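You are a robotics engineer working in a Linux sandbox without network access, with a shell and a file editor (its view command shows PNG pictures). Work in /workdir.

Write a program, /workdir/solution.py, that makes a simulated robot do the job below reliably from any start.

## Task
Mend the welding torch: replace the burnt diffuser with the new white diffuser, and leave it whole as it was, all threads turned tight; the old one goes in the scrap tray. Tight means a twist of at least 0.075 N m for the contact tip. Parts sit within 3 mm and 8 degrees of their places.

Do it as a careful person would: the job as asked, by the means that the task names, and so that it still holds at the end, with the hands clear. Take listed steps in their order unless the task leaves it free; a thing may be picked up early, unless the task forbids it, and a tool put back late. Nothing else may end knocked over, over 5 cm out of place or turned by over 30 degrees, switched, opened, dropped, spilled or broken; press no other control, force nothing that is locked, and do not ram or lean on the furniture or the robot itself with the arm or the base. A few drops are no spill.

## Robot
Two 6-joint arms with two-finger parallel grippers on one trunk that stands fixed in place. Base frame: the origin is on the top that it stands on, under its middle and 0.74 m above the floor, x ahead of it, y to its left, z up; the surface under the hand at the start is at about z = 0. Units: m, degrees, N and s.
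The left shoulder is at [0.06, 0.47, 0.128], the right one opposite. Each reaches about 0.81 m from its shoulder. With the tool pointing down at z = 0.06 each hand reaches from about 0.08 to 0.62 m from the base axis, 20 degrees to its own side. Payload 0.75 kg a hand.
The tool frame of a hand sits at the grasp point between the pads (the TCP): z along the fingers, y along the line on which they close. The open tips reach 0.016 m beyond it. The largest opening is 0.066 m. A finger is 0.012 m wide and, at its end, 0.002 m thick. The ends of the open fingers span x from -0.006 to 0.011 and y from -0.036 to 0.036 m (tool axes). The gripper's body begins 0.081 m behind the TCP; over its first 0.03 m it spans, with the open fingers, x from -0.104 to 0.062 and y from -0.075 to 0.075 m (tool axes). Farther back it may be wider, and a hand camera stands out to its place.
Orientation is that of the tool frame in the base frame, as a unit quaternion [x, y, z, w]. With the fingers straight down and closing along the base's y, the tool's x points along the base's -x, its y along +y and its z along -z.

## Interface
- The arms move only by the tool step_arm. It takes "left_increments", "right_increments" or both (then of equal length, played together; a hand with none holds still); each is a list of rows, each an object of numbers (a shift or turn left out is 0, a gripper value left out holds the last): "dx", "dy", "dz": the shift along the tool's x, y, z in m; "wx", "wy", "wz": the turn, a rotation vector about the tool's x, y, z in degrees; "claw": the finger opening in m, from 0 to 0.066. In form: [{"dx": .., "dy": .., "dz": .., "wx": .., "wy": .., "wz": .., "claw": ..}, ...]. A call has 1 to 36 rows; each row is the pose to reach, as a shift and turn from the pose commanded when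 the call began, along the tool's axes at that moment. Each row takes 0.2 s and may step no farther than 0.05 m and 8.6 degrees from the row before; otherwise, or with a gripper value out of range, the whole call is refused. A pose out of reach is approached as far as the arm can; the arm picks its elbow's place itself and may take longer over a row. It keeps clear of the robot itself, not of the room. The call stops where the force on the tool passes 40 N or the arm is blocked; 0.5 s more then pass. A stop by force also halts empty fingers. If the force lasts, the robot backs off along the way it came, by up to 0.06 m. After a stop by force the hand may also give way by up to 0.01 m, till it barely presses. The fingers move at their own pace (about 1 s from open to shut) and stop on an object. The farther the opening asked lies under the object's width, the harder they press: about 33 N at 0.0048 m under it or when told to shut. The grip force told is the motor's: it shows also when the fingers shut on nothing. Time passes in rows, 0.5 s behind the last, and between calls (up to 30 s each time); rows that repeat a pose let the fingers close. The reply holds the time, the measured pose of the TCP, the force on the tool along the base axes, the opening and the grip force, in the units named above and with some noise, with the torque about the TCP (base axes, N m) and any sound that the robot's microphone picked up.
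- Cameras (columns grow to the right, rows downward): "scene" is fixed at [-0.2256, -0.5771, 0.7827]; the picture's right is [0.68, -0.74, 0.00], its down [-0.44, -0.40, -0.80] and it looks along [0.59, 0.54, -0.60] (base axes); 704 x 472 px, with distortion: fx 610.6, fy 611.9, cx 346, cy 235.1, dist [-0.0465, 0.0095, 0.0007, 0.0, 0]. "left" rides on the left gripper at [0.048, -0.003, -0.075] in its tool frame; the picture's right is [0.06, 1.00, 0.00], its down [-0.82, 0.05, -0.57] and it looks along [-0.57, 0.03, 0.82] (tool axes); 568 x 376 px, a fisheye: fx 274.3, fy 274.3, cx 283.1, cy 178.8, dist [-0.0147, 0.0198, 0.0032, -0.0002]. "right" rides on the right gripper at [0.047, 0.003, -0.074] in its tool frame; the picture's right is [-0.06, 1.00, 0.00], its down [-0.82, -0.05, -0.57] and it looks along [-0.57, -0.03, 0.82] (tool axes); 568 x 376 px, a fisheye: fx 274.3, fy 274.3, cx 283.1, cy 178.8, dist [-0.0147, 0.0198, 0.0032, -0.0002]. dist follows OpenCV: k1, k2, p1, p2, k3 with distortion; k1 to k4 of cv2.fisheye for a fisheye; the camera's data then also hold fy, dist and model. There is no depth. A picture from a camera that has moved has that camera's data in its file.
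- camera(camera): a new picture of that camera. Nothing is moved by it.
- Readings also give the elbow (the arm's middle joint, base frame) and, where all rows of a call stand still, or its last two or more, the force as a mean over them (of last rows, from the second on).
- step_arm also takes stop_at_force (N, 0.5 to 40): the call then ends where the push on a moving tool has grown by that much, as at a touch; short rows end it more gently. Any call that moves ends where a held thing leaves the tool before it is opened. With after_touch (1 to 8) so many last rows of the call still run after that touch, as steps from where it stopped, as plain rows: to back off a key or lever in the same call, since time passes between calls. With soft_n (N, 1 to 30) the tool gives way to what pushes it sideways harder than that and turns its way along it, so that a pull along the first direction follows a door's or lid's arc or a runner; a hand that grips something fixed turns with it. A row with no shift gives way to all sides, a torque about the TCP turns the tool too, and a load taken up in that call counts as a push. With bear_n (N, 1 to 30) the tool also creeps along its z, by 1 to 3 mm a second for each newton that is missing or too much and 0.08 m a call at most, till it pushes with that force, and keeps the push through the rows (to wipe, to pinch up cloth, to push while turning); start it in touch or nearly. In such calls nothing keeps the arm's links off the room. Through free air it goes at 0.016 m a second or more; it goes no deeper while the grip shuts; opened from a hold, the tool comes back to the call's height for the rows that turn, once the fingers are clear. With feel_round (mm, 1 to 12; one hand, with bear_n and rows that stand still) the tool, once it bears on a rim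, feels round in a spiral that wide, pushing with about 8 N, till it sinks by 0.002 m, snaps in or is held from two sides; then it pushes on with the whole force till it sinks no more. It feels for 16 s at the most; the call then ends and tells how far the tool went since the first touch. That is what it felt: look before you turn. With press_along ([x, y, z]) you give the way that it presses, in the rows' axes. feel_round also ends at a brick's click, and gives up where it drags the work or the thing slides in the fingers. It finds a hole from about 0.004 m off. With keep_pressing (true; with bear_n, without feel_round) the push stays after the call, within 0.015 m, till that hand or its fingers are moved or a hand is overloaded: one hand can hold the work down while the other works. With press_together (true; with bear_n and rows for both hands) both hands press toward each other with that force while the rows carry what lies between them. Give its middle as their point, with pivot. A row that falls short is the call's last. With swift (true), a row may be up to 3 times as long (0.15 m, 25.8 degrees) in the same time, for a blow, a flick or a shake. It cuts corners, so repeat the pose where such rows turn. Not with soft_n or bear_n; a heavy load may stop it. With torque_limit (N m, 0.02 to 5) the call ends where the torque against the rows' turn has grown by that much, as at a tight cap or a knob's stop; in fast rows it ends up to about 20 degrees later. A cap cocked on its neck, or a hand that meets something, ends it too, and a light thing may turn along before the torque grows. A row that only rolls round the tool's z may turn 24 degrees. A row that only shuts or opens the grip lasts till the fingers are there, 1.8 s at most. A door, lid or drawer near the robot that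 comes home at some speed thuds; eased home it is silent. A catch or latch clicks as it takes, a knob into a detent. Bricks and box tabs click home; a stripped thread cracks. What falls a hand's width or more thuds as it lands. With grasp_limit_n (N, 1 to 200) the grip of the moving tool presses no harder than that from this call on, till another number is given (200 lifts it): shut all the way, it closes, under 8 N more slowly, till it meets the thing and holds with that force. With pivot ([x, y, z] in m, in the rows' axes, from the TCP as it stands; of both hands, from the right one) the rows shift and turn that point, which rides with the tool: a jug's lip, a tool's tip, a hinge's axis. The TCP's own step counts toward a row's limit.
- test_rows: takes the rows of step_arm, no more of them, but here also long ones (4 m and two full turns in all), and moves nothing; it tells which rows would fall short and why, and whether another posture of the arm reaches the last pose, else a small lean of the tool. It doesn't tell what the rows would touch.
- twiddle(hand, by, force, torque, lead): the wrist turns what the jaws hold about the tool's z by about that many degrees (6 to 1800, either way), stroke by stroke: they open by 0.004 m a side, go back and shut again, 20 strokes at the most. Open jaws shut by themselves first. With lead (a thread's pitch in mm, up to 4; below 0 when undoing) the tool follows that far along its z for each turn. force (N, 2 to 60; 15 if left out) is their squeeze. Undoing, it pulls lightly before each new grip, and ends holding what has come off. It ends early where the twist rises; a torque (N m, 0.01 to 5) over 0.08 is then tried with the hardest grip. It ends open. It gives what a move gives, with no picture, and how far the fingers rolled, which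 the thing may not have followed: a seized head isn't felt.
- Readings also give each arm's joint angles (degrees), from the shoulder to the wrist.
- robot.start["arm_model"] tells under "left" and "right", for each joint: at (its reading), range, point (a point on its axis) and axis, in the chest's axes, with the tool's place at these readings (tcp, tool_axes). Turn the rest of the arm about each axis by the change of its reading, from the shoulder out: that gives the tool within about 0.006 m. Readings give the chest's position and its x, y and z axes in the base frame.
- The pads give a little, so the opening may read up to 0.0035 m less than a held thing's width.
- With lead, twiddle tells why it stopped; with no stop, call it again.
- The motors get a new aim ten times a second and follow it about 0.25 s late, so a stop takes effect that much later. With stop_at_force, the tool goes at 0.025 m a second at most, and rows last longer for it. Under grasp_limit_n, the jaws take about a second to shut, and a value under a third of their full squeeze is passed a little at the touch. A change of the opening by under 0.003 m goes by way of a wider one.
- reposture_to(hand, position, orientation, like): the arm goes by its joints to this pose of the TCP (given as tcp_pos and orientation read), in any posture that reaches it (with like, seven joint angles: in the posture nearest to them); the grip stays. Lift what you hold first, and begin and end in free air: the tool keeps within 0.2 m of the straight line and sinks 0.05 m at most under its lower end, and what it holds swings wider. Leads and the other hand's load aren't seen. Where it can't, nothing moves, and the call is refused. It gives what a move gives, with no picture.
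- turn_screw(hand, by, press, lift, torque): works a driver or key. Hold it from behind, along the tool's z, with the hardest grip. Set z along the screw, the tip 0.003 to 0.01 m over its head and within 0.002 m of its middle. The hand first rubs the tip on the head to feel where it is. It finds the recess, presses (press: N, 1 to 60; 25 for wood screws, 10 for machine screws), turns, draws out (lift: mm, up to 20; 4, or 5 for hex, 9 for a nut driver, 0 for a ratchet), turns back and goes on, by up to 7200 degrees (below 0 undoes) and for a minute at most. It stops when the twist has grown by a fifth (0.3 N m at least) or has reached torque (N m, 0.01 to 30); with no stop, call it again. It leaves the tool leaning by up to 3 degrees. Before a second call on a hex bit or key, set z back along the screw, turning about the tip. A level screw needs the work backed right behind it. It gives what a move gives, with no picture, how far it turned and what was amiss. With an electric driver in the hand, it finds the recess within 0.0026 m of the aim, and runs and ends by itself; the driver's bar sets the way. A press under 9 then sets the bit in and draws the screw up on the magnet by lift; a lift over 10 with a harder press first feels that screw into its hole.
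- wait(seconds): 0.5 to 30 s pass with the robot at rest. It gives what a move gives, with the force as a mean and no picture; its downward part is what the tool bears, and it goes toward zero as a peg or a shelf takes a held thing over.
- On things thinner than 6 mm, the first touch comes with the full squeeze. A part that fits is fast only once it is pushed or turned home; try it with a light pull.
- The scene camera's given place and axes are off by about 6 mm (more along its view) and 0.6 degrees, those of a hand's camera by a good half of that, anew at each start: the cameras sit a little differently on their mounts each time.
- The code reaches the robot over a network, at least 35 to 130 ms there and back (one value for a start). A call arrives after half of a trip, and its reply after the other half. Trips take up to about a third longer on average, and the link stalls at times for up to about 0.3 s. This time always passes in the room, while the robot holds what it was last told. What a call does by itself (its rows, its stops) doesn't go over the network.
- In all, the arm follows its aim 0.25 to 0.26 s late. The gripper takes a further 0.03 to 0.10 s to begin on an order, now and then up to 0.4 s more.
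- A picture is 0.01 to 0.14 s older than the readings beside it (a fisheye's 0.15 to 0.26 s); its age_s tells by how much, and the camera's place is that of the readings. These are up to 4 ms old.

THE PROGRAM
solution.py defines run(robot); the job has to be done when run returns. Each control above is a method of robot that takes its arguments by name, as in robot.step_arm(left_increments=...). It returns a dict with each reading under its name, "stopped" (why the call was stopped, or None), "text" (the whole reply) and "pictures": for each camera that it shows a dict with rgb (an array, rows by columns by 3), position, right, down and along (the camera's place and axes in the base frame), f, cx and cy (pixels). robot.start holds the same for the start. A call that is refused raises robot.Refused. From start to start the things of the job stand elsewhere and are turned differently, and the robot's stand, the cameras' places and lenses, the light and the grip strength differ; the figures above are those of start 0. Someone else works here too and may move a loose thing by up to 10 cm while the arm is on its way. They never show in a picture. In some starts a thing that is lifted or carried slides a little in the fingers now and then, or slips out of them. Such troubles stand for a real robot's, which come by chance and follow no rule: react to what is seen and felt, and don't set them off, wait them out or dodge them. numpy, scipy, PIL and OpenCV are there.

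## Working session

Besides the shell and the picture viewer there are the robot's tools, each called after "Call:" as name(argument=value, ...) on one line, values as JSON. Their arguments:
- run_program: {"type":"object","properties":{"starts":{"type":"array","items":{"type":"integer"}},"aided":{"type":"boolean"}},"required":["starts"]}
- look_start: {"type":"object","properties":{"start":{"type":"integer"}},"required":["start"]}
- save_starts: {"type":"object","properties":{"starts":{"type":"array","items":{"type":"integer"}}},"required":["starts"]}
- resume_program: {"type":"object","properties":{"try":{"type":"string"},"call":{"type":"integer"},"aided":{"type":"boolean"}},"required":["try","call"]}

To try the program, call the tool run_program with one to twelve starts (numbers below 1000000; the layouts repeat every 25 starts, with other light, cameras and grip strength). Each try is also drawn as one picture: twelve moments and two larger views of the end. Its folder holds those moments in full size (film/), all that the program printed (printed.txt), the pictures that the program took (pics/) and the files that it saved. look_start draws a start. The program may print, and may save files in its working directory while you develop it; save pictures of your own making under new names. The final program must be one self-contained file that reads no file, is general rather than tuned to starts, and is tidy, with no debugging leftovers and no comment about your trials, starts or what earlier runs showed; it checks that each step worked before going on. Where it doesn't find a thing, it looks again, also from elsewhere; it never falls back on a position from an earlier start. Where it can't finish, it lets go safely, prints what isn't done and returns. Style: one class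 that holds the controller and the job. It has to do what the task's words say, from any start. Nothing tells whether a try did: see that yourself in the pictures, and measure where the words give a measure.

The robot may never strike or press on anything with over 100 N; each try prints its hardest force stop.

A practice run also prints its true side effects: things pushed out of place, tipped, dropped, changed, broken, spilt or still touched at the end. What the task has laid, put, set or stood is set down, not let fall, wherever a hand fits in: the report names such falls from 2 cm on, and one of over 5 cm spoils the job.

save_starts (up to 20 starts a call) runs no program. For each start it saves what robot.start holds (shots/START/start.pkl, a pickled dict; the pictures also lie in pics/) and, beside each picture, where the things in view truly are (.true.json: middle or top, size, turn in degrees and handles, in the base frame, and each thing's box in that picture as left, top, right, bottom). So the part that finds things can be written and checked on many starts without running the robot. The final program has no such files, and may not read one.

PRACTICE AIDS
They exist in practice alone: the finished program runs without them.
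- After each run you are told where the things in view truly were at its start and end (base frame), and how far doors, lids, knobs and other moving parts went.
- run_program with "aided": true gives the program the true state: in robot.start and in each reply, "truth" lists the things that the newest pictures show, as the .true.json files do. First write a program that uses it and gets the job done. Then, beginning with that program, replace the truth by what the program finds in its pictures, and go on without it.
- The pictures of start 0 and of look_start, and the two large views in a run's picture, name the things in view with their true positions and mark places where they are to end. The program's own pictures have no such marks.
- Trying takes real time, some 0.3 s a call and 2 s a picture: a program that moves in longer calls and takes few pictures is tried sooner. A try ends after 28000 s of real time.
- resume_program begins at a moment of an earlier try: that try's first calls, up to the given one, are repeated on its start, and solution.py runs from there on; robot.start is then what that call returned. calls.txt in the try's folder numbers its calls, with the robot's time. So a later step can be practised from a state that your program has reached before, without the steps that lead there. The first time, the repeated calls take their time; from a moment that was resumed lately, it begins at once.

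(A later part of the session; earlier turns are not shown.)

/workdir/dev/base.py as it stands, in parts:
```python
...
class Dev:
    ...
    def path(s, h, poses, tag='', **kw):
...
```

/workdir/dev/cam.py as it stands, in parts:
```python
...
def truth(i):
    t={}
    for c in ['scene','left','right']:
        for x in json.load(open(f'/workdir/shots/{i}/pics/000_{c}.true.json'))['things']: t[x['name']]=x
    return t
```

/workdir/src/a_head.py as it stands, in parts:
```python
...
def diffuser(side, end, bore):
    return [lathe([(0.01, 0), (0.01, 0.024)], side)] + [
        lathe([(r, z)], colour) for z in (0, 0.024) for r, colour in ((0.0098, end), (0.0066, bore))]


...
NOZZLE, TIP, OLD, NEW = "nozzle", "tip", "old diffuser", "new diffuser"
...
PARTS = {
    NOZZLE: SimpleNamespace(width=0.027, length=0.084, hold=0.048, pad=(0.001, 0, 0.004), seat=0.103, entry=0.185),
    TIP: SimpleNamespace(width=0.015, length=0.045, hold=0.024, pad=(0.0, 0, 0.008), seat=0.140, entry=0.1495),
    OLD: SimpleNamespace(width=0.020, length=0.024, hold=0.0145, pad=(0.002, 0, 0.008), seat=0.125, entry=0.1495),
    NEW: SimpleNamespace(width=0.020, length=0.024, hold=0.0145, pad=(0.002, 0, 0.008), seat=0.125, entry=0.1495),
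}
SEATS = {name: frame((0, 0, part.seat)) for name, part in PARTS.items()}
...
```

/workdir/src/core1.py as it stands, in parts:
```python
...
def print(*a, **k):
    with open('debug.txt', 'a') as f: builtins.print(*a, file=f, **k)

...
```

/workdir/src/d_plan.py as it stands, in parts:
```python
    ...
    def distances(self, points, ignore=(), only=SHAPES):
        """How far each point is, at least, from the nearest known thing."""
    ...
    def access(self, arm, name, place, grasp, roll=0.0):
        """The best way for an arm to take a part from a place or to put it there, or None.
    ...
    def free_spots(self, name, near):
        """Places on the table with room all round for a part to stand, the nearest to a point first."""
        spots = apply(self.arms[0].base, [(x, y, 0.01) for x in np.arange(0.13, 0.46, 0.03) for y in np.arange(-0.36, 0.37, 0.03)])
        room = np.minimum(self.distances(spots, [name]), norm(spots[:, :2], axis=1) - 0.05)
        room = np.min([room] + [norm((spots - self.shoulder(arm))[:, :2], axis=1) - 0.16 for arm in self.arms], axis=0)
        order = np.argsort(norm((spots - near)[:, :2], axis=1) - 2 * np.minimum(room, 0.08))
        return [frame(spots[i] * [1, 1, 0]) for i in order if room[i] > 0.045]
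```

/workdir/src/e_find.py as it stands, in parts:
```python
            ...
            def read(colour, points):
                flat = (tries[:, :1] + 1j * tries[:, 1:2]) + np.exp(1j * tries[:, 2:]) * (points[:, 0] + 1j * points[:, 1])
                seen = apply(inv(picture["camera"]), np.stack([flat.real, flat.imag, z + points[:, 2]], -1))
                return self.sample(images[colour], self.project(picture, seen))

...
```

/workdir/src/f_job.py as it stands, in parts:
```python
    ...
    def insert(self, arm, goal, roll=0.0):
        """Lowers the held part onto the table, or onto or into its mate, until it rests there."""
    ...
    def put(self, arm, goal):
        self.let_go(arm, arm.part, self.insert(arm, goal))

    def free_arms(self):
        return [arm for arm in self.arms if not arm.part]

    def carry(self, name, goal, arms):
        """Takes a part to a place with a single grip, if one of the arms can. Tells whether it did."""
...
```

```bash
cd /workdir && cat src/e_find.py src/f_job.py
```

```text
    # ---- Finding ----

    def look(self, arm):
        """Takes a picture and corrects from it the arm's error estimate and the held part's place in the hand."""
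        self.now = self.robot.wait(seconds=0.5)
        self.check_hold(arm)
        picture = self.develop(arm, self.robot.camera(camera=arm.name)["pictures"][arm.name])
        moved, arm.seen_at = min(np.abs(self.joints(arm) - arm.seen_at).max(), 1), self.joints(arm)
        wander = np.repeat([0.0007 + 0.0026 * moved, 0, 0.0002 + 0.0008 * moved], [6, 6, 3])
        arm.covariance = arm.covariance + np.diag(wander ** 2)
        if arm.part:
            pose, picture["camera"] = self.pose(arm), self.camera(arm)
            place, share = self.locate(picture, arm.part, pose @ arm.grasp, pose @ frame(PARTS[arm.part].pad),
                                       (0.015, 0.08, 0, 0.002, 0.0004, 0.002))
            if share > 0.55:
                arm.grasp = inv(pose) @ place
        picture["sure"] = "base" in self.places and self.refine(arm, picture)
        picture["camera"] = self.camera(arm)
        return picture

    def views(self, arm, targets, distance):
        """Looks at each place on the table in turn, from the near side and from the far side."""
        for target, heading in product(targets, (0, 180)):
            reach = target - self.shoulder(arm)
            azimuth = np.degrees(np.arctan2(reach[1], reach[0]))
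            back = frame(-apply(arm.mount, distance * unit(np.array([0, -0.4, 1]))))
            for tilt in (0, 10, 20, 30, 40):
                q = self.solve(arm, tool(target, azimuth, tilt) @ spin(azimuth - heading) @ back)
                if q is not None and q[2] > 0.5 and self.clearance(arm, q, 0.066) > 3:
                    self.go(arm, q, None if arm.part else 0.066)
                    yield self.look(arm)
                    break

    def likeness(self, picture, name, colour):
        """For each pixel, from -1 to 1, whether it has the colour rather than that of what is known there."""
        seen, shows = tones(picture["smooth"]), ~picture["hidden"]
        green = seen[shows][:, 1] - seen[shows][:, ::2].max(1)
        table = np.median(seen[shows][green >= np.percentile(green, 80)], axis=0)
        numbers, drawn = self.draw(picture, self.in_view(picture["camera"], **{name: None}))
        known = tones([d.colour or colour for d in drawn])[numbers]
        step, change = tones(colour) - known, seen - table + tones(TABLE) - known
        size = np.maximum(norm(step, axis=2), 1e-3)
        along = (change * step).sum(2) / size ** 2
        astray = norm(change - along[..., None] * step, axis=2) / size
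        likeness = np.clip(2 * along - 1, -1, 1) * np.exp(-(astray / 1.2) ** 2) * (shows & (size > 0.1))
        likeness[[0, -1]] = likeness[:, [0, -1]] = 0
        return np.float32(likeness)

    def probes(self, pieces, posture):
        """Points just inside some pieces, and points round their foot."""
        corners = apply(posture, np.vstack([p.points for p in pieces]))
        low, high = corners.min(0), corners.max(0)
        points = self.random.uniform(low, high, (1000, 3))
        local = np.c_[apply(inv(posture), points), np.ones(1000)]
        depths = np.min([(local @ p.planes.T).max(1) for p in pieces], axis=0)
        half, ring = (high - low)[:2] / 2, lathe([(1, 0)]).points[:, :2]
        ring = ring / np.abs(ring).max(1, keepdims=True) * (half + np.clip(0.3 * half.min(), 0.004, 0.02))
        return points[np.abs(depths + 0.0017) < 0.0013][:40], np.c_[ring + (low + high)[:2] / 2, np.full(len(ring), low[2])]

    def search(self, picture, name, near, radius, posture=STILL):
        """The likeliest places of a thing within a radius of a point, by its colours alone, with scores."""
        solids = [p for p in SHAPES[name] if p.colour and p.planes is not None]
        cues = {colour: self.probes([p for p in solids if p.colour == colour], posture) for colour in
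                dict.fromkeys(p.colour for p in solids)} or {PAPER: LEAFLET_RIM}
        images = {colour: self.likeness(picture, name, colour) for colour in cues}
        size = min(0.2, norm(np.ptp(np.vstack([inside for inside, _ in cues.values()]), axis=0)[:2]))

        def heights(tries):
            levels = (0.003, 0.004, 0.008, 0.014) if name in PARTS else ()
            return np.max([0 * tries[:, 0]] + [z * (self.distances(
                np.c_[tries[:, :2], np.full(len(tries), z - 0.0005)], only=("base", "tray")) < 0) for z in levels], axis=0)

        def scores(tries):
            def read(colour, points):
                flat = (tries[:, :1] + 1j * tries[:, 1:2]) + np.exp(1j * tries[:, 2:]) * (points[:, 0] + 1j * points[:, 1])
                seen = apply(inv(picture["camera"]), np.stack([flat.real, flat.imag, z + points[:, 2]], -1))
                return self.sample(images[colour], self.project(picture, seen))

            z = heights(tries)[:, None]
            if name == "leaflet":
                paper, table = (read(PAPER, points) for points in LEAFLET_RIM)
                return 2.6 * np.clip(np.minimum(paper, -table), 0, 0.5).sum(1) / (15 + (paper * table != 0).sum(1))
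            return np.mean([0.6 * read(colour, inside).mean(1) - 0.4 * read(colour, around).mean(1)
                            for colour, (inside, around) in cues.items()], axis=0)

        span = [radius, radius, 0.7 if name == "leaflet" else np.pi]
        tries = np.r_[near[:2], 0] + self.random.uniform(-1, 1, (32000, 3)) * span
        on_table = np.abs(apply(inv(self.arms[0].base), tries * [1, 1, 0])[:, :2] - [0.31, 0]) < [0.28, 0.52]
        tries = tries[on_table.all(1)]
        marks, found = scores(tries), []
        for _ in range(5):
            best = tries[np.argmax(marks)]
            marks[norm((tries - best) * [1, 1, size / 2 * (name not in PARTS)], axis=1) < max(0.4 * size, 0.015)] = -1
            for scale in (0.12, 0.05, 0.02):
                close = np.vstack([best, best + self.random.normal(size=(500, 3)) * scale * [size, size, span[2]]])
                best = close[np.argmax(scores(close))]
            place = frame((*best[:2], heights(best[None])[0])) @ spin(np.degrees(best[2])) @ posture
            found.append((scores(best[None])[0], place))
        self.note("search", name, [(round(float(s), 2), (p[:2, 3] * 1e3).round().tolist()) for s, p in found])
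        return sorted(found, key=lambda pair: -pair[0])

    def spot(self, picture, name, near, radius):
        """Notes a loose thing's place if the picture shows it. Tells whether it does."""
        if name == "leaflet":
            options = [self.search(picture, name, near, radius)[0][::-1]]
        elif name == "tray":
            place = self.search(picture, name, near, radius)[0][1]
            options = [self.locate(picture, name, place @ spin(a), place, (0, 0, 0.1, 0.008, 0.008, 0)) for a in (0, 90)]
        else:
            part, options = PARTS[name], []
            lying = frame((-part.length / 2, 0, part.width / 2)) @ spin(90, 1) @ spin(90)
            for posture in (lying,) if name == TIP else (STILL, lying):
                for score, place in self.search(picture, name, near, radius, posture)[:4]:
                    middle = frame(apply(place, UP * part.length / 2))
                    doubt = (0, 0, 0.25 * (posture is lying), 0.0025, 0.0025, 0.0003)
                    options += [self.locate(picture, name, place, middle, doubt)] if score > 0.2 else []
        place, score = max(options, key=lambda pair: pair[1], default=(None, 0))
        self.options = options
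        if score > 0.6:
            self.places[name], self.last_seen[name] = place, place[:3, 3] * [1, 1, 0]
            self.note("spotted", name, round(score, 2), (place[:3, 3] * 1e3).round(1), place[:3, 2].round(2))
        return score > 0.6

    def table_grid(self, arm):
        return apply(arm.base, [(x, y, 0) for y in (0.1, -0.15, 0.33) for x in (0.3, 0.16, 0.44)])

    def find(self, name):
        """A thing's place. If it isn't known, looks where it was last and then all over the table."""
        targets = [self.last_seen[name]] if name in self.last_seen else []
        for target in targets + list(self.table_grid(self.arms[0])):
            arm = min(self.arms, key=lambda arm: norm(target - self.shoulder(arm)) + 0.15 * bool(arm.part))
            if name in self.places or any(picture["sure"] and self.spot(picture, name, target, 0.25)
                                          for picture in self.views(arm, [target], 0.33)):
                return self.places[name]
        raise RuntimeError("the %s was not found" % name)

    def find_fixture(self, arm, picture):
        """Ties an arm's frame to the torch's, if the picture shows its base plate and the rack."""
        score, place = self.search(picture, "base", self.table_grid(arm)[0], 0.3)[0]
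        before = arm.base, arm.error, arm.covariance, dict(self.places)
        arm.base = inv(place) @ arm.base
        self.places.update({"base": STILL, "torch": STILL}, **{name: SEATS[name] for name in self.seated})
        marks = apply(inv(self.camera(arm)), [(0, -0.035, 0.008), (-0.05, 0.2, 0.014)])
        slope = np.vstack([np.array([self.project(picture, apply(inv(nudge(1e-4 * e)), mark)) - self.project(picture, mark)
                                     for e in np.eye(6)]).T / 1e-4 for mark in marks]) @ self.camera_slope(arm)
        self.correct(arm, slope, np.zeros(4), inv(inv(slope @ arm.covariance @ slope.T) + np.eye(4) / 4 ** 2))
        if score > 0.3 and self.refine(arm, picture) and self.refine(arm, picture):
            picture["camera"] = self.camera(arm)
            return True
        arm.base, arm.error, arm.covariance, self.places = before
        return False

    def survey(self):
        """Calibrates both arms on the fixture and notes where the other things are."""
        self.seated = {NOZZLE, TIP, OLD}
        uncalibrated = [arm.name for arm in self.arms if not self.calibrate(
            arm, self.develop(arm, self.robot.start["pictures"][arm.name]))]
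        for arm in self.arms:
            self.resume(arm)
        for arm in self.arms:
            self.rest(arm)
        for arm in self.arms:
            for picture in self.views(arm, self.table_grid(arm), 0.42):
                if arm.name in uncalibrated and self.calibrate(arm, picture):
                    uncalibrated.remove(arm.name)
                    picture["camera"] = self.camera(arm)
                if arm.name not in uncalibrated and self.find_fixture(arm, picture):
                    break
            else:
                raise RuntimeError("the %s hand didn't find the torch" % arm.name)
            if arm is self.arms[0]:
                self.other(arm).base = arm.base
            for picture in chain([picture], self.views(arm, [np.array([0, 0.04, 0])], 0.36)):
                for name in ("leaflet", "tray", NEW):
                    if name not in self.places and picture.get("sure") is not False:
                        self.spot(picture, name, (0, 0), 0.35)
        for name in ("leaflet", "tray", NEW):
            self.find(name)

    # ---- Handling ----

    def reach_for(self, arm, name, grasp, roll=0.0):
        """Brings the open fingers round a part. Gives the access used."""
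        part, steady = PARTS[name], name in self.seated or np.allclose(self.places[name][:3, 3], TIP_HOLE[:3, 3])
        for _ in range(5):
            place = self.places[name]
            access = self.access(arm, name, place, grasp, roll)
            if access is None:
                raise RuntimeError("the %s can't be reached" % name)
            self.go(arm, access.hover, part.width + SPARE)
            picture = self.look(arm)
            if not steady and not self.spot(picture, name, place[:3, 3], 0.13):
                del self.places[name]
                raise RuntimeError("the %s is no longer where it was" % name)
            middle = UP * part.length / 2
            shift = apply(self.places[name], middle) - apply(place, middle)
            turn = np.cross(place[:3, 2], self.places[name][:3, 2])
            if norm(shift) < 0.005 and norm(turn) < 0.15 and (picture["sure"] or not steady):
                break
        else:
            raise RuntimeError("the %s couldn't be made out" % name)
        turn *= np.sign(place[:3, 2] @ self.places[name][:3, 2])
        access.place = frame(apply(self.places[name], middle), rot(turn) @ access.place[:3, :3]) @ frame(-middle)
        goal = access.place @ inv(grasp)
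        self.settle(arm, frame(access.way * access.out) @ goal, part.pad, 0.0015)
        self.feed(arm, goal, -access.way, 0.012, part.pad, lag=0.012)
        if steady:
            self.look(arm)
        self.settle(arm, goal, part.pad, 0.0007)
        return access

    def grip(self, arm, name):
        self.jaws(arm, 0.0)
        self.note("grip", name, self.opening(arm))
        if abs(self.opening(arm) - PARTS[name].width) > 0.004:
            if name not in self.seated:
                del self.places[name]
            raise RuntimeError("the fingers missed the %s" % name)

    def lift(self, arm, name, place, height):
        """Draws a gripped part straight up from its place."""
        arm.part, arm.grasp = name, inv(self.pose(arm)) @ place
        arm.grasp = frame((0, -apply(arm.grasp, UP * PARTS[name].hold)[1], 0)) @ arm.grasp
        del self.places[name]
        self.seated.discard(name)
        goal = frame(UP * height) @ place @ inv(arm.grasp)
        if self.feed(arm, goal, UP, 0.01, arm.grasp[:3, 3], lag=0.04) > 0.01:
            arm.part, self.places[name] = None, place
            self.seated |= {name} if self.on_torch(place) else set()
            raise RuntimeError("the %s doesn't come off" % name)

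    def pick(self, arm, name, grasp):
        access = self.reach_for(arm, name, grasp)
        self.grip(arm, name)
        self.lift(arm, name, access.place, access.out * access.way[2] if self.on_torch(access.place) else 0.04)

    def insert(self, arm, goal, roll=0.0):
        """Lowers the held part onto the table, or onto or into its mate, until it rests there."""
        name, part = arm.part, PARTS[arm.part]
        for _ in range(3):
            grasp, access = arm.grasp, self.access(arm, name, goal, arm.grasp, roll)
            if access is None:
                raise RuntimeError("the %s can't be brought to its place" % name)
            self.go(arm, access.hover)
            self.look(arm)
            if norm(gap(grasp, arm.grasp)[:3]) < 0.1:
                break

        def at(height, offset=(0, 0)):
            return frame((*offset, height - goal[2, 3])) @ access.place @ inv(arm.grasp)

        def lower(height, step, offset=(0, 0), **options):
            return self.feed(arm, at(height, offset), -UP, step, arm.grasp[:3, 3], **options)

        mouth = STEM_TOP if self.on_torch(goal) else 0.014 if goal is TIP_HOLE else None
        self.settle(arm, at(goal[2, 3] + access.out), arm.grasp[:3, 3], 0.0015)
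        if mouth is None:
            lower(goal[2, 3] + 0.006, 0.012, lag=0.012)
            if lower(goal[2, 3] - 0.005, 0.003, lag=0.003) > 0.012:
                raise RuntimeError("something is under the %s" % name)
            return access
        lower(mouth + 0.005, 0.01, lag=0.012)
        for offset in 0.0015 * np.array([(0, 0), (0, 0), (1, 0), (-1, 0), (0, 1), (0, -1)]):
            self.look(arm)
            self.settle(arm, at(mouth + 0.004, offset), arm.grasp[:3, 3], 0.0004)
            depth = max(goal[2, 3], mouth - 0.007)
            if depth + lower(depth - 0.002, 0.0025, offset, lag=0.005) - 0.002 < mouth - 0.002:
                break
            self.feed(arm, at(mouth + 0.005), UP, 0.005, arm.grasp[:3, 3], lag=0.03)
        else:
            raise RuntimeError("the %s doesn't go on" % name)
        if lower(goal[2, 3] - 0.004, 0.005, guided=True, lag=0.025 if name == NOZZLE else 0.004) > 0.008:
            raise RuntimeError("the %s doesn't go home" % name)
        return access

    def let_go(self, arm, name, access):
        """Opens the fingers from a part that rests in its place and draws them away."""
        self.relax(arm)
        arm.part, self.places[name], self.last_seen[name] = None, access.place, access.place[:3, 3] * [1, 1, 0]
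        self.seated |= {name} if self.on_torch(access.place) else set()
        self.jaws(arm, PARTS[name].width + SPARE)
        height = PARTS[name].length - PARTS[name].hold + 0.024
        self.feed(arm, frame(UP * height) @ self.pose(arm), UP, 0.015, lag=0.03)

    def put(self, arm, goal):
        self.let_go(arm, arm.part, self.insert(arm, goal))

    def free_arms(self):
        return [arm for arm in self.arms if not arm.part]

    def carry(self, name, goal, arms):
        """Takes a part to a place with a single grip, if one of the arms can. Tells whether it did."""
        plan = self.plan(arms, name, self.find(name), goal)
        if plan:
            self.note("carry", name, plan.arm.name, plan.lean, round(plan.cost, 2), (goal[:3, 3] * 1e3).round())
            self.pick(plan.arm, name, plan.grasp)
            self.put(plan.arm, goal)
        return bool(plan)

    def set_aside(self, name, takers, goal):
        """Stands a part on a free spot from which one of the takers can bring it to the goal."""
        holder = next((arm for arm in self.arms if arm.part == name), None)
        for spot in self.free_spots(name, goal[:3, 3])[:60]:
            if holder and not self.access(holder, name, spot, holder.grasp) or not self.plan(takers, name, spot, goal):
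                continue
            if holder:
                return self.put(holder, spot)
            if self.carry(name, spot, self.free_arms()):
                return None
        raise RuntimeError("no place was found for the %s" % name)

    # ---- The job ----

    def unscrew(self, arm):
        """Turns the tip out stroke by stroke, with a light pull after each, and keeps hold of it."""
        access = self.reach_for(arm, TIP, self.grasp_for(TIP, 0), np.radians(-120))
        stroke = 60 * int((arm.limits[5, 1] - 0.15 - self.joints(arm)[5]) / np.radians(60))
        for _ in range(3000 // stroke):
            self.grip(arm, TIP)
            if not self.roll(arm, stroke):
                raise RuntimeError("the tip doesn't turn")
            self.places[TIP] = frame(UP * PITCH * stroke / 360) @ self.places[TIP]
            place, held, command = self.places[TIP][2, 3], self.pose(arm), self.command(arm)
            if self.feed(arm, frame(UP * 0.005) @ held, UP, 0.003, guided=True, lag=0.005) < 0.002:
                grasp = inv(held) @ frame(UP * (place - access.place[2, 3])) @ access.place @ spin(stroke)
                return self.lift(arm, TIP, self.pose(arm) @ grasp, 0.015)
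            self.play(arm, [command])
            self.jaws(arm, PARTS[TIP].width + 0.011)
            self.roll(arm, -stroke)
            goal = frame(UP * (place - access.place[2, 3])) @ access.place @ inv(self.grasp_for(TIP, 0))
            self.settle(arm, goal, PARTS[TIP].pad, 0.001)
        raise RuntimeError("the tip doesn't come out")

    def screw_in(self, arm):
        access = self.insert(arm, frame(UP * THREAD) @ SEATS[TIP], np.radians(130))
        raise SystemExit

    def scrap_place(self):
        return self.find("tray") @ frame(UP * 0.004)

    def mend(self):
        """Does what is left of the job, from whatever state it is in."""
        if not self.turner:
            ways = [self.access(arm, TIP, SEATS[TIP], self.grasp_for(TIP, 0)) for arm in self.arms]
            self.turner = self.arms[int(np.argmin([way.cost if way else np.inf for way in ways]))]
            self.helper = self.other(self.turner)
        for arm in self.arms:
            if arm.part not in (None, TIP):
                self.set_aside(arm.part, self.arms, self.scrap_place() if arm.part == OLD else SEATS[arm.part])
        if {OLD, NOZZLE} <= self.seated:
            if not self.plan([self.helper], NEW, self.find(NEW), SEATS[NEW]):
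                self.set_aside(NEW, [self.helper], SEATS[NEW])
            self.mark("nozzle")
            self.set_aside(NOZZLE, self.arms, SEATS[NOZZLE])
        if {OLD, TIP} <= self.seated:
            self.mark("unscrew")
            self.unscrew(self.turner)
        if OLD in self.seated:
            self.mark("old")
            if not self.carry(OLD, self.scrap_place(), self.free_arms()):
                self.set_aside(OLD, self.arms, self.scrap_place())
        if NEW not in self.seated:
            self.mark("new")
            if not self.carry(NEW, SEATS[NEW], self.free_arms()):
                raise RuntimeError("no way to bring the new diffuser")
        if not self.tight:
            self.mark("screw")
            self.screw_in(self.turner)
        if NOZZLE not in self.seated:
            self.mark("close")
            self.carry(NOZZLE, SEATS[NOZZLE], self.free_arms())

    def run(self):
        self.survey()
        self.mark("surveyed")
        self.mend()
```

```bash
cd /workdir && cat src/z_tail.py src/devwrap.py dev/build.py dev/mock.py dev/lib.py dev/cam.py
```

```text
def run(robot):
    TorchRepair(robot).run()


# ======== development wrapper ========
import pickle, time, traceback, os
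np.set_printoptions(precision=4, suppress=True, linewidth=220)
RESUME = None
TRUE = {"gas nozzle": NOZZLE, "contact tip": TIP, "burnt diffuser": OLD, "white diffuser": NEW, "scrap tray": "tray", "torch leaflet": "leaflet"}


class Counting:
    def __init__(self, robot, dev):
        self.r, self.dev, self.start, self.Refused = robot, dev, robot.start, robot.Refused

    def __getattr__(self, name):
        def call(**kw):
            try:
                rep = getattr(self.r, name)(**kw)
            except self.Refused as e:
                self.dev.note("REFUSED", name, str(e)[:300]); raise
            self.dev.calls += 1
            if rep.get("truth"): self.dev.truth = rep["truth"]
            extra = [l for l in rep["text"].split("\n") if not l.startswith(("left_", "right_", "chest", "time_s", "left joints", "right joints"))]
            if name != "camera" and (extra or rep.get("stopped")): self.dev.note("  TEXT", name, rep.get("stopped"), extra)
            return rep
        return call


class Dev(TorchRepair):
    def __init__(self, robot):
        self.calls, self.truth, self.log, self.origin, self.cpu = 0, robot.start.get("truth"), [], None, time.process_time()
        self.out = open("debug.txt", "a", buffering=1)
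        if "arm_model" in robot.start and robot.start["time_s"] < 0.01:
            super().__init__(Counting(robot, self))
            for t in self.truth or []:
                if t["name"] == "gas nozzle": self.origin = np.array(t["centre"]) * [1, 1, 0]
        else:
            for path in RESUME:
                state = pickle.load(open(path, "rb"))
                if abs(state["now"]["left_tcp_pos"][0] - robot.start["left_tcp_pos"][0]) + abs(state["now"]["right_tcp_pos"][1] - robot.start["right_tcp_pos"][1]) < 0.003: break
            self.__dict__.update(state); self.robot = Counting(robot, self)
            self.turner, self.helper = [self.arms[i] if i is not None else None for i in self.roles]
            if "left_tcp_pos" in robot.start: self.now = robot.start
            self.note("RESUMED", path)

    def note(self, *words):
        print(f"[{self.calls} {self.now['time_s']:.0f}s]", *words, file=self.out)

    def mark(self, tag):
        self.roles = [None if a is None else int(a is self.arms[1]) for a in (self.turner, self.helper)]
        state = {k: v for k, v in self.__dict__.items() if k not in ("robot", "log", "out", "turner", "helper", "last")}
        state["now"] = {k: v for k, v in self.now.items() if k != "pictures"}
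        pickle.dump(state, open(f"state_{tag}.pkl", "wb"))
        self.note("MARK", tag, "call", self.calls, "cpu", round(time.process_time() - self.cpu))

    def true_parts(self):
        if self.origin is None: return {}
        return {TRUE[t["name"]]: t for t in self.truth or [] if t["name"] in TRUE}

    def compare(self):
        places = dict(self.places, **{a.part: self.pose(a) @ a.grasp for a in self.arms if a.part})
        for name, t in self.true_parts().items():
            if name in PARTS:
                c = (np.array(t["centre"]) - self.origin) * 1e3
                mine = apply(places[name], UP * PARTS[name].length / 2) * 1e3 if name in places else None
                if mine is None or norm(c - mine) > 2 or any(a.part == name for a in self.arms):
                    self.note("      TRUE", name, c.round(1), "tilt", t["tilt"], "yaw", t["yaw"], "| mine-true", None if mine is None else ((mine - c).round(1), round(float(np.degrees(np.arccos(np.clip(places[name][2, 2], -1, 1)))), 1)))

    def look(self, arm):
        before = pickle.dumps(dict(arms=self.arms, places=self.places, seated=self.seated))
        picture = super().look(arm)
        self.log.append(dict(hand=arm.name, before=before, after=pickle.dumps(dict(arms=self.arms, places=self.places, seated=self.seated)), call=self.calls,
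                             pic={k: v for k, v in picture.items() if k not in ("smooth", "hidden")}, truth=self.truth, origin=self.origin,
                             now={k: v for k, v in self.now.items() if k != "pictures"}))
        self.note("LOOK", len(self.log) - 1, arm.name, picture["sure"], "tcp", (self.pose(arm)[:3, 3] * 1e3).round(1), "err", np.degrees(arm.error[:6]).round(1))
        self.compare()
        return picture

    def go_on(self):
        self.mend()


def run(robot):
    dev = Dev(robot)
    try:
        dev.go_on() if dev.places else dev.run()
    except BaseException:
        dev.note(traceback.format_exc()); print(traceback.format_exc()[-600:])
    finally:
        dev.note("END cpu", round(time.process_time() - dev.cpu))
        pickle.dump(dev.log, open("log.pkl", "wb"))
import sys,re
parts=['a_head','b_arm','c_vision','d_plan','e_find','f_job']
def source(): return ''.join(open(f'/workdir/src/{p}.py').read().rstrip('\n')+'\n'+('\n' if p in('a_head','b_arm') else '') for p in parts)
if __name__=='__main__':
    s=source()
    if sys.argv[1]=='dev':
        w=open('/workdir/src/devwrap.py').read()
        rs=[a for a in sys.argv[2:] if a.endswith('.pkl')]; ex=[a for a in sys.argv[2:] if a.endswith('.py')]
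        w=w.replace('RESUME = None','RESUME = '+repr(['/workdir/'+r for r in rs]))
        s+=w+''.join('\n'+open(e).read() for e in ex)
    open('/workdir/solution.py','w').write(s); compile(s,'s','exec'); print(len(s.split('\n')),'lines')
"""Kinematic mock: no pictures; look/spot/find_fixture use the truth. Tests logic, reach and clearances."""
exec(open('/workdir/dev/lib.py').read())
from scipy.spatial.transform import Rotation
import traceback
class Refused(Exception): pass
class Mock:
    Refused=Refused
    def __init__(s,i):
        s.start=start(i); s.v=v=blank(i); v.quiet=True; T=truth(i); o=np.array(T['gas nozzle']['centre'])*[1,1,0]; s.t=0; s.calls=0; s.pics=0
        rng=np.random.default_rng(i)
        for a in v.arms: a.base=frame(-o); a.error[:6]=np.radians(rng.normal(size=6)*[1,1,1,2,1.5,1.5]); a.q=v.joints(a); a.w=.066; a.u=a.q.copy()
        l=T['torch leaflet']; w=T['white diffuser']; c=np.array(w['centre'])-o
        v.places={'base':STILL,'torch':STILL,'tray':frame((-.05,-.24,0)),'leaflet':frame(np.array(l['centre'])*[1,1,0]-o)@spin(l['yaw']+90)@frame((-.0965,0,0)),**{n:SEATS[n] for n in (NOZZLE,TIP,OLD)}}
        v.places[NEW]=frame(c-[0,0,.012]) if w['tilt']<45 else frame((c[0],c[1],.01))@spin(95)@spin(90,1)@frame((0,0,-.012))
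        s.thread=1550; s.worst=9; s.reply()
    def reply(s,text=''):
        v=s.v; r=dict(v.now,stopped=None,text=text,time_s=s.t); s.calls+=1
        for a in v.arms:
            P=v.forward(a,a.q)[0]; r[a.name+'_tcp_pos']=P[:3,3].tolist(); r[a.name+'_orientation']=Rotation.from_matrix(P[:3,:3]).as_quat().tolist()
            r[a.name+'_joint angles']=np.insert(np.degrees(a.q),2,0).tolist(); r[a.name+'_grip_width']=a.w
        v.now=r; return r
    def ik(s,a,P,q):
        for _ in range(12):
            at,J,_=s.v.forward(a,q); g=gap(at,P)
            if norm(g)<1e-7: break
            q=q+np.linalg.solve(J.T@J+1e-8*np.eye(6),J.T@g)
        assert norm(g)<1e-3 and (q>a.limits[:,0]).all() and (q<a.limits[:,1]).all(),('short',np.degrees(q))
        return q
    def follow(s,a,u):
        v=s.v; q=np.clip(a.q,u-STICTION[1],u-STICTION[0]); a.u=u
        if a.part:
            P=v.pose(a,q)@a.grasp; on=norm(P[:2,3])<.006 and P[2,3]>.08
            floor=(PARTS[a.part].seat if on else .0045 if norm(P[:2,3]-TIP_HOLE[:2,3])<.003 else .004 if P[1,3]<-.17 and P[1,3]>-.3 and abs(P[0,3]+.05)<.05 else 0)
            if a.part==TIP and on:
                s.thread=min(1550,max(0,s.thread-np.degrees(q[5]-a.q[5]))) if P[2,3]<.147 or s.thread>5 else 0
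                floor=.14+(1550-s.thread)/360*PITCH
            if P[2,2]>.9 and P[2,3]<floor or (a.part==TIP and s.thread>5):
                goal=inv(frame(a.error[12:])@a.base)@frame(UP*(floor-P[2,3]))@v.pose(a,q); q=s.ik(a,goal,q+a.error[:6])-a.error[:6]
        a.q=q; s.reply(); s.calls-=1
        pose=v.pose(a); ign=[n for n in PARTS if n in v.places and norm(apply(v.places[n],UP*PARTS[n].hold)-pose[:3,3])<.07]
        c=v.clearance(a,q,a.w,ign)
        if c<s.worst: s.worst=c; s.worst_at=(s.calls,a.name,pose[:3,3].round(3))
    def step_arm(s,**kw):
        v=s.v
        for a in v.arms:
            rows=kw.get(a.name+'_increments')
            if not rows: continue
            assert len(rows)<=36; P0=v.forward(a,a.u)[0]; last=P0
            for r in rows:
                P=P0@frame([r.get(k,0) for k in('dx','dy','dz')],rot(np.radians([r.get(k,0) for k in('wx','wy','wz')]))); g=gap(last,P); last=P
                if norm(g[3:])>.05 or np.degrees(norm(g[:3]))>(24 if set(r)<={'wz','claw'} else 8.6): raise Refused(str(g))
                s.follow(a,s.ik(a,P,a.u)); s.t+=.2
                if 'claw' in r: s.claw(a,r['claw'])
        s.t+=.6; return s.reply()
    def claw(s,a,w):
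        v=s.v; T=v.pose(a)
        if a.part and w>PARTS[a.part].width:
            v.places[a.part]=T@a.grasp; a.part=None
        if w<.01 and not a.part:
            for n in (NOZZLE,TIP,OLD,NEW):
                if n in v.places and norm(apply(v.places[n],UP*PARTS[n].length/2)-apply(T,PARTS[n].pad))<.012:
                    a.part,a.grasp=n,inv(T)@v.places.pop(n); break
        a.w=max(w,PARTS[a.part].width-.001 if a.part else 0)
    def reposture_to(s,hand,position,orientation,like):
        a=s.v.arms[hand=='right']; s.follow(a,s.ik(a,frame(position,Rotation.from_quat(orientation).as_matrix()),a.q)); s.t+=1; return s.reply()
    def wait(s,seconds): s.t+=seconds; return s.reply()
class Sim(Off):
    keep=('carry','MARK','trouble')
    def note(self,*w):
        if not self.quiet or w[0] in self.keep: self.lines.append(' '.join(map(str,w))); 
        if not self.quiet: print(self.robot.calls,*w)
    def calibrate(self,arm,pic): return True
    def develop(self,arm,pic): return {}
    def look(self,arm):
        self.robot.pics+=1; self.check_hold(arm); t=self.robot.v.arms[arm.name=='right']
        if arm.part: arm.grasp=t.grasp.copy()
        return dict(sure=True)
    def find_fixture(self,arm,pic):
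        t=self.robot.v.arms[arm.name=='right']; arm.base,arm.error=t.base,t.error.copy()
        self.places.update({n:self.robot.v.places[n] for n in ('base','torch',*self.seated)}); return True
    def spot(self,pic,name,near,radius):
        P=self.robot.v.places[name]
        if P[2,2]>.9 and name in PARTS: P=frame(P[:3,3])
        self.places[name]=P; self.last_seen[name]=P[:3,3]*[1,1,0]; return True
if __name__=='__main__':
    verbose='-v' in sys.argv
    for i in [int(a) for a in sys.argv[1:] if a!='-v']:
        m=Mock(i); v=Sim(m); v.lines=[]; v.quiet=not verbose; t=time.time(); end='ok'
        try: v.run()
        except SystemExit: end='exit'
        except Exception as e: end=traceback.format_exc()[-900:] if verbose or not isinstance(e,RuntimeError) else repr(e)
        print(i,end,f'sim {m.t:.0f}s calls {m.calls} pics {m.pics} cpu {time.time()-t:.0f} worst {m.worst:.2f}',m.worst_at,'\n    '+'\n    '.join(v.lines if not verbose else []),flush=True)
import sys; sys.path.insert(0,'/workdir/dev')
import pickle, time
from build import source
exec(source())
from cam import start, truth
from mont import mont
np.set_printoptions(precision=4, suppress=True, linewidth=220)
class Off(TorchRepair):
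    quiet=False
    def note(self,*w):
        if not self.quiet: print(*w)
def blank(i):
    return Off(SimpleNamespace(start=start(i)))
def overlay(v,pic,scale=2,box=None,names=None):
    things=v.in_view(pic['camera'])
    im=cv2.resize(pic['rgb'][...,::-1],None,fx=scale,fy=scale,interpolation=cv2.INTER_CUBIC)
    E=v.expected_edges(pic,things,things)
    uv=v.project(pic,E[:,:3])
    for p,o in zip(uv,E[:,3:5]):
        c=(p+.5)*scale-.5; cv2.line(im,tuple(np.int32(c.round())),tuple(np.int32((c+o*scale*.7).round())),(0,0,255),1)
    cs,_=cv2.findContours(cv2.resize(np.uint8(pic['hidden']),None,fx=scale,fy=scale,interpolation=cv2.INTER_NEAREST),cv2.RETR_LIST,cv2.CHAIN_APPROX_NONE); cv2.drawContours(im,cs,-1,(0,160,0),1)
    return im if box is None else im[box[1]*scale:box[3]*scale,box[0]*scale:box[2]*scale]
def restore(e,when='after'):
    v=Off.__new__(Off); v.random=np.random.default_rng(0); v.now=e['now']; v.last_seen={}; v.__dict__.update(pickle.loads(e[when]))
    arm=[a for a in v.arms if a.name==e['hand']][0]; pic=v.develop(arm,e['pic']); pic['camera']=v.camera(arm)
    return v,arm,pic
import numpy as np, cv2, pickle, json, glob
from scipy.spatial.transform import Rotation as Rot
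np.set_printoptions(precision=4, suppress=True, linewidth=200)
def camRp(c):
    R=np.array([c['right'],c['down'],c['along']],float).T
    u,_,v=np.linalg.svd(R); return u@v,np.array(c['position'],float)
def proj(c,P,R=None,p=None):
    if R is None: R,p=camRp(c)
    q=(np.asarray(P,float)-p)@R; k=c['dist']
    if c['model']=='fisheye':
        r=np.hypot(q[...,0],q[...,1])+1e-12; t=np.arctan2(r,q[...,2]); t2=t*t
        s=t*(1+t2*(k[0]+t2*(k[1]+t2*(k[2]+t2*k[3]))))/r
        x,y=q[...,0]*s,q[...,1]*s
    else:
        a,b=q[...,0]/q[...,2],q[...,1]/q[...,2]; r2=a*a+b*b; g=1+r2*(k[0]+r2*(k[1]+r2*k[4]))
        x=a*g+2*k[2]*a*b+k[3]*(r2+2*a*a); y=b*g+k[2]*(r2+2*b*b)+2*k[3]*a*b
    return np.stack([c['f']*x+c['cx'],c['fy']*y+c['cy']],-1)
def rect(c,z,x0,x1,y0,y1,res=0.0005,R=None,p=None):
    xs=np.arange(x1,x0,-res); ys=np.arange(y1,y0,-res)
    X,Y=np.meshgrid(xs,ys,indexing='ij'); uv=proj(c,np.stack([X,Y,np.full_like(X,z)],-1),R,p).astype(np.float32)
    return cv2.remap(c['rgb'][...,::-1].copy(),uv[...,0],uv[...,1],cv2.INTER_CUBIC)
def grid(im,x0,x1,y0,y1,res,step=0.02):
    for x in np.arange(np.ceil(x0/step)*step,x1,step):
        r=int(round((x1-x)/res)); cv2.line(im,(0,r),(8,r),(0,255,255),1); cv2.putText(im,f'{x*1000:.0f}',(10,r+4),0,.35,(0,255,255),1)
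    for y in np.arange(np.ceil(y0/step)*step,y1,step):
        r=int(round((y1-y)/res)); cv2.line(im,(r,0),(r,8),(0,255,255),1); cv2.putText(im,f'{y*1000:.0f}',(r-10,18),0,.35,(0,255,255),1)
    return im
def start(i): return pickle.load(open(f'/workdir/shots/{i}/start.pkl','rb'))
def truth(i):
    t={}
    for c in ['scene','left','right']:
        for x in json.load(open(f'/workdir/shots/{i}/pics/000_{c}.true.json'))['things']: t[x['name']]=x
    return t
```

View /workdir/start0/pics/000_scene.png

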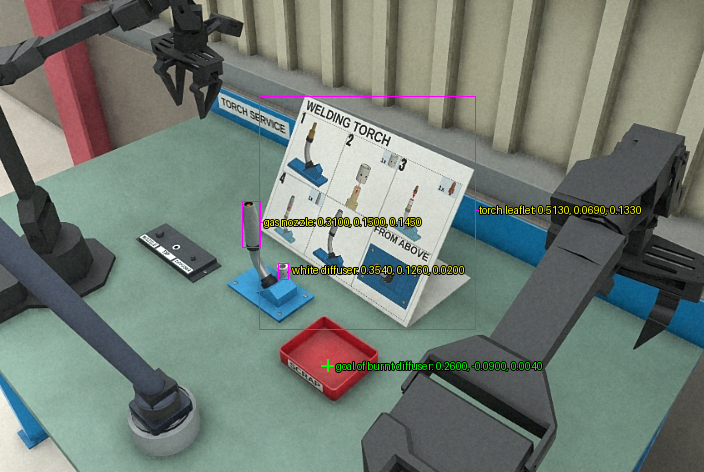

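```bash
cd /workdir && python3 - <<'E'
import sys; sys.path.insert(0,'dev')
from cam import *
for i in range(25):
    T=truth(i); o=np.array(T['gas nozzle']['centre']); w=T['white diffuser']; l=T['torch leaflet']
    print(i,'torch',o[:2].round(3),'white',((np.array(w['centre'])-o*[1,1,0])*1e3).round(),w['tilt'],'leaflet',((np.array(l['centre'])-o)[:2]*1e3).round(),l['yaw'], [k for k in T if k not in ('gas nozzle','white diffuser','torch leaflet','contact tip','burnt diffuser','scrap tray')])
print(json.dumps(T,indent=0)[:3000])
E
```

```text
0 torch [0.31 0.15] white [ 44. -24.  20.] 0 leaflet [203. -81.] -92.0 ['torch scrap']
1 torch [0.31 0.05] white [-57.  39.  12.] 0 leaflet [202. -77.] -105.0 ['torch scrap']
2 torch [0.31 0.15] white [ 25. -13.  20.] 0 leaflet [213.  58.] -91.0 ['torch scrap']
3 torch [0.36 0.05] white [-35. -10.  20.] 0 leaflet [169. -48.] -79.0 ['torch scrap']
4 torch [0.36 0.1 ] white [-8. 63.  9.] 90 leaflet [227.  28.] -94.0 ['torch scrap']
5 torch [ 0.36 -0.05] white [-40. 165.  26.] 0 leaflet [163. -48.] -94.0 ['torch scrap']
6 torch [0.31 0.1 ] white [ 40. 129.  12.] 0 leaflet [237.  11.] -79.0 ['torch scrap']
7 torch [0.26 0.  ] white [23. 80. 12.] 0 leaflet [220. -98.] -97.0 ['torch scrap']
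8 torch [0.26 0.05] white [72.  8. 12.] 0 leaflet [208. 122.] -87.0 ['torch scrap']
9 torch [0.31 0.  ] white [ 20. 161.  12.] 0 leaflet [178.  -3.] -95.0 ['torch scrap']
10 torch [0.26 0.05] white [-45. 233.  26.] 0 leaflet [214. -91.] -100.0 ['torch scrap']
11 torch [0.21 0.05] white [-78.  76.  12.] 0 leaflet [175. -91.] -94.0 ['torch scrap']
12 torch [0.36 0.1 ] white [78. 55. 12.] 0 leaflet [275. -62.] -95.0 ['torch scrap']
13 torch [0.26 0.  ] white [89. 47. 12.] 0 leaflet [246.  97.] -90.0 ['torch scrap']
14 torch [0.26 0.1 ] white [ -3. -97.  20.] 0 leaflet [169.  15.] -93.0 ['torch scrap']
15 torch [0.21 0.05] white [-114.  133.   12.] 0 leaflet [260. -17.] -91.0 ['torch scrap']
16 torch [0.31 0.  ] white [76. 59. 12.] 0 leaflet [287. -44.] -87.0 ['torch scrap']
17 torch [0.26 0.15] white [ 37. 143.  12.] 0 leaflet [218. 121.] -106.0 ['torch scrap']
18 torch [0.26 0.  ] white [21. 50. 12.] 0 leaflet [280.  39.] -90.0 ['torch scrap']
19 torch [0.36 0.05] white [-96. 170.  12.] 0 leaflet [190. 111.] -91.0 ['torch scrap']
20 torch [0.31 0.05] white [ 34. 112.  12.] 0 leaflet [212.  79.] -96.0 ['torch scrap']
21 torch [0.31 0.1 ] white [-37. 114.  26.] 0 leaflet [174.  73.] -88.0 ['torch scrap']
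22 torch [0.26 0.15] white [-95. 155.  12.] 0 leaflet [260.  67.] -94.0 ['torch scrap']
23 torch [0.26 0.1 ] white [62. 54. 12.] 0 leaflet [241.  26.] -82.0 ['torch scrap']
24 torch [0.36 0.05] white [ 27. 201.  12.] 0 leaflet [168. -33.] -86.0 ['torch scrap']
{
"white diffuser": {
"name": "white diffuser",
"centre": [
0.387,
0.251,
0.012
],
"size": [
0.02,
0.02,
0.024
],
"yaw": -161.0,
"tilt": 0,
"foot_top_z": [
0.0,
0.024
]
},
"contact tip": {
"name": "contact tip",
"centre": [
0.36,
0.05,
0.163
],
"size": [
0.015,
0.018,
0.045
],
"yaw": -90.0,
"tilt": 0,
"foot_top_z": [
0.14,
0.185
]
},
"gas nozzle": {
"name": "gas nozzle",
"centre": [
0.36,
0.05,
0.145
],
"size": [
0.027,
0.027,
0.084
],
"yaw": -90.0,
"tilt": 0,
"foot_top_z": [
0.103,
0.187
],
"box": [
595,
131,
599,
144
]
},
"torch scrap": {
"name": "torch scrap",
"top": [
0.31,
-0.19,
0.004
],
"size": [
0.124,
0.104
],
"yaw": -90.0
},
"torch leaflet": {
"name": "torch leaflet",
"centre": [
0.528,
0.017,
0.133
],
"size": [
0.42,
0.193,
0.265
],
"yaw": -86.0,
"tilt": 0,
"foot_top_z": [
0.0,
0.265
],
"box": [
435,
123,
599,
303
]
},
"scrap tray": {
"name": "scrap tray",
"centre": [
0.31,
-0.19,
0.015
],
"size": [
0.13,
0.11,
0.03
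],
"yaw": -90.0,
"tilt": 0,
"foot_top_z": [
0.0,
0.03
],
"box": [
431,
20,
537,
117
]
}
}
```

```bash
cd /workdir && python3 - <<'E'
import re
p='src/f_job.py'; s=open(p).read()
old=s[s.index("    def set_aside("):s.index("    # ---- The job ----")]
new='''    def blocks(self, name, spot):
        """Tells whether a part that stood at a spot would keep the helper from fetching the new diffuser."""
        if name == NEW or NEW in self.seated or NEW not in self.places:
            return False
        places, self.places = self.places, dict(self.places, **{name: spot})
        plan = self.plan([self.helper], NEW, places[NEW], SEATS[NEW])
        self.places = places
        return plan is None

    def set_aside(self, name, takers, goal):
        """Stands a part on a free spot from which one of the takers can bring it to the goal."""
        holder = next((arm for arm in self.arms if arm.part == name), None)
        for spot in self.free_spots(name, goal[:3, 3])[:60]:
            if holder and not self.access(holder, name, spot, holder.grasp) or not self.plan(takers, name, spot, goal):
                continue
            if self.blocks(name, spot):
                continue
            if holder:
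                return self.put(holder, spot)
            if self.carry(name, spot, self.free_arms()):
                return None
        raise RuntimeError("no place was found for the %s" % name)

'''
s=s.replace(old,new); open(p,'w').write(s)
p='src/d_plan.py'; s=open(p).read()
s=s.replace('''        order = np.argsort(norm((spots - near)[:, :2], axis=1) - 2 * np.minimum(room, 0.08))
''','''        apart = np.minimum(self.distances(spots, [name], only=set(PARTS) - self.seated), 0.16)
        order = np.argsort(norm((spots - near)[:, :2], axis=1) - 2 * np.minimum(room, 0.08) - 2 * apart)
''')
open(p,'w').write(s)
E
python3 dev/build.py dev
export OMP_NUM_THREADS=1; (timeout 550 python3 dev/mock.py 0 1 2 3 4 5 6 7 8 9 10 11 12 > /tmp/m1.txt 2>&1 &) ; timeout 550 python3 dev/mock.py 13 14 15 16 17 18 19 20 21 22 23 24 > /tmp/m2.txt 2>&1; sleep 20; cat /tmp/m1.txt /tmp/m2.txt
```

```text
1237 lines
0 RuntimeError("the new diffuser can't be brought to its place") sim 220s calls 174 pics 19 cpu 14 worst 0.30 (170, 'right', array([-0.116, -0.006,  0.029])) 
    carry new diffuser left 33 3.47 [-120.    0.    0.]
    carry nozzle left 0 0.0 [60. 90.  0.]
    carry old diffuser right 33 0.95 [ -50. -240.    4.]
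    carry new diffuser right -40 3.58 [  0.   0. 125.]
1 exit sim 231s calls 183 pics 22 cpu 11 worst 1.27 (142, 'right', array([-0.06 ,  0.04 ,  0.022])) 
    carry nozzle left 0 0.03 [ 60. 160.   0.]
    carry old diffuser right 15 0.32 [ -50. -240.    4.]
    carry new diffuser right 33 1.14 [  0.   0. 125.]
13 exit sim 227s calls 183 pics 21 cpu 11 worst 1.04 (142, 'right', array([0.089, 0.047, 0.032])) 
    carry nozzle right 0 0.1 [-130.    0.    0.]
    carry old diffuser right 0 0.01 [ -50. -240.    4.]
    carry new diffuser right 15 1.02 [  0.   0. 125.]
14 exit sim 227s calls 184 pics 22 cpu 13 worst 0.85 (144, 'right', array([-0.003, -0.099,  0.031])) 
    carry nozzle left 0 0.06 [-130.   20.    0.]
    carry old diffuser right 25 0.74 [ -50. -240.    4.]
    carry new diffuser right 25 1.81 [  0.   0. 125.]
15 exit sim 232s calls 185 pics 22 cpu 9 worst 0.56 (145, 'right', array([-0.113,  0.128,  0.021])) 
    carry nozzle left 0 0.01 [ 70. 130.   0.]
    carry old diffuser right 0 0.04 [ -50. -240.    4.]
    carry new diffuser right -25 2.96 [  0.   0. 125.]
16 RuntimeError("the tip can't be reached") sim 61s calls 47 pics 9 cpu 5 worst 3.00 (21, 'right', array([-0.   , -0.   ,  0.165])) 
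    carry nozzle right 15 0.26 [-120.  -30.    0.]
17 exit sim 248s calls 207 pics 25 cpu 10 worst 1.35 (166, 'right', array([-0.127, -0.005,  0.02 ])) 
    carry new diffuser left 0 0.03 [-130.    0.    0.]
    carry nozzle left 0 0.03 [50. 90.  0.]
    carry old diffuser right 33 1.04 [ -50. -240.    4.]
    carry new diffuser right -33 1.32 [  0.   0. 125.]
18 exit sim 258s calls 208 pics 25 cpu 12 worst 1.13 (30, 'left', array([-0.13 , -0.007,  0.02 ])) 
    carry new diffuser left -33 1.16 [-130.    0.    0.]
    carry nozzle left 0 0.12 [ 80. 120.   0.]
    carry old diffuser right 0 0.06 [ -50. -240.    4.]
    carry new diffuser right 0 0.08 [  0.   0. 125.]
19 exit sim 249s calls 204 pics 24 cpu 6 worst 1.36 (15, 'left', array([-0.094,  0.17 ,  0.023])) 
    carry new diffuser left 0 0.06 [-140.   10.    0.]
    carry nozzle left 15 0.27 [ 40. 100.   0.]
    carry old diffuser right 15 0.27 [ -50. -240.    4.]
    carry new diffuser right 15 0.26 [  0.   0. 125.]
20 exit sim 246s calls 204 pics 25 cpu 7 worst 1.52 (62, 'left', array([0.061, 0.099, 0.052])) 
    carry new diffuser left 0 0.01 [-120.  -20.    0.]
    carry nozzle left 0 0.01 [ 60. 100.   0.]
    carry old diffuser right 15 0.31 [ -50. -240.    4.]
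    carry new diffuser right 15 0.27 [  0.   0. 125.]
21 exit sim 250s calls 207 pics 25 cpu 10 worst 1.33 (185, 'right', array([ 0.   , -0.001,  0.148])) 
    carry new diffuser left 0 0.04 [-120.  -40.    0.]
    carry nozzle left 0 0.04 [-180.  110.    0.]
    carry old diffuser right 25 0.71 [ -50. -240.    4.]
    carry new diffuser right 25 0.76 [  0.   0. 125.]
22 exit sim 249s calls 207 pics 24 cpu 13 worst 1.02 (178, 'right', array([ 0.001, -0.009,  0.165])) 
    carry new diffuser left 0 0.67 [-130.    0.    0.]
    carry nozzle left 0 0.01 [ 80. 120.   0.]
    carry old diffuser right 33 0.97 [ -50. -240.    4.]
    carry new diffuser right -33 1.33 [  0.   0. 125.]
23 exit sim 250s calls 206 pics 25 cpu 13 worst 1.13 (12, 'left', array([0.062, 0.052, 0.056])) 
    carry new diffuser left 0 0.29 [-130.  -10.    0.]
    carry nozzle left 0 0.05 [ 50. 110.   0.]
    carry old diffuser right 25 0.74 [ -50. -240.    4.]
    carry new diffuser right -25 1.1 [  0.   0. 125.]
24 exit sim 247s calls 206 pics 25 cpu 8 worst 1.43 (15, 'left', array([0.027, 0.199, 0.023])) 
    carry new diffuser left 0 0.03 [-140.   10.    0.]
    carry nozzle left 15 0.26 [-170.  190.    0.]
    carry old diffuser right 15 0.27 [ -50. -240.    4.]
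    carry new diffuser right 15 0.28 [  0.   0. 125.]
```

```bash
cd /workdir && cat /tmp/m1.txt | tail -5; ps aux | grep mock | head; export OMP_NUM_THREADS=1; timeout 100 python3 dev/mock.py -v 16 2>&1 | tail -20; timeout 60 python3 dev/mock.py -v 2 2>&1 | tail -20
```

```text
    carry new diffuser right -40 3.58 [  0.   0. 125.]
1 exit sim 231s calls 183 pics 22 cpu 11 worst 1.27 (142, 'right', array([-0.06 ,  0.04 ,  0.022])) 
    carry nozzle left 0 0.03 [ 60. 160.   0.]
    carry old diffuser right 15 0.32 [ -50. -240.    4.]
    carry new diffuser right 33 1.14 [  0.   0. 125.]
agent     3229  0.0  0.0   7696  3112 ?        S    15:16   0:00 timeout 550 python3 dev/mock.py 0 1 2 3 4 5 6 7 8 9 10 11 12
agent     3350  0.0  0.0   4320  2664 ?        S    15:18   0:00 grep mock
37    feed [6.1 6.1 0.  0. ] [-0.   0.1] [0.3, -0.3, 1.2]
38    feed [3. 3. 8. 0.] [-0.1 -0. ] [0.3, -0.3, 1.2]
39    feed [3. 3. 5. 0.] [-0.1  0. ] [0.3, -0.3, 1.2]
40    feed [3.  0.  5.  2.9] [-0. -0.] [0.3, -0.3, 1.2]
41    feed [3.  0.  5.  5.9] [-0.1  0.1] [0.3, -0.3, 1.2]
44    feed [15.  15.1 44.9  0. ] [0.2 0.3] [0.3, -0.3, 1.2]
45    feed [15.  15.1 29.9  0. ] [0.1 0.3] [0.3, -0.3, 1.2]
46    feed [15.  15.1 14.8  0. ] [0.1 0.3] [0.3, -0.3, 1.2]
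47    feed [14.8 14.9 -0.1  0. ] [0.1 0.3] [0.3, -0.3, 1.2]
16 Traceback (most recent call last):
  File "/workdir/dev/mock.py", line 89, in <module>
    try: v.run()
         ~~~~~^^
  File "<string>", line 1146, in run
  File "<string>", line 1127, in mend
  File "<string>", line 1086, in unscrew
  File "<string>", line 948, in reach_for
RuntimeError: the tip can't be reached
 sim 61s calls 47 pics 9 cpu 5 worst 3.00 (21, 'right', array([-0.   , -0.   ,  0.165])) 
    
```

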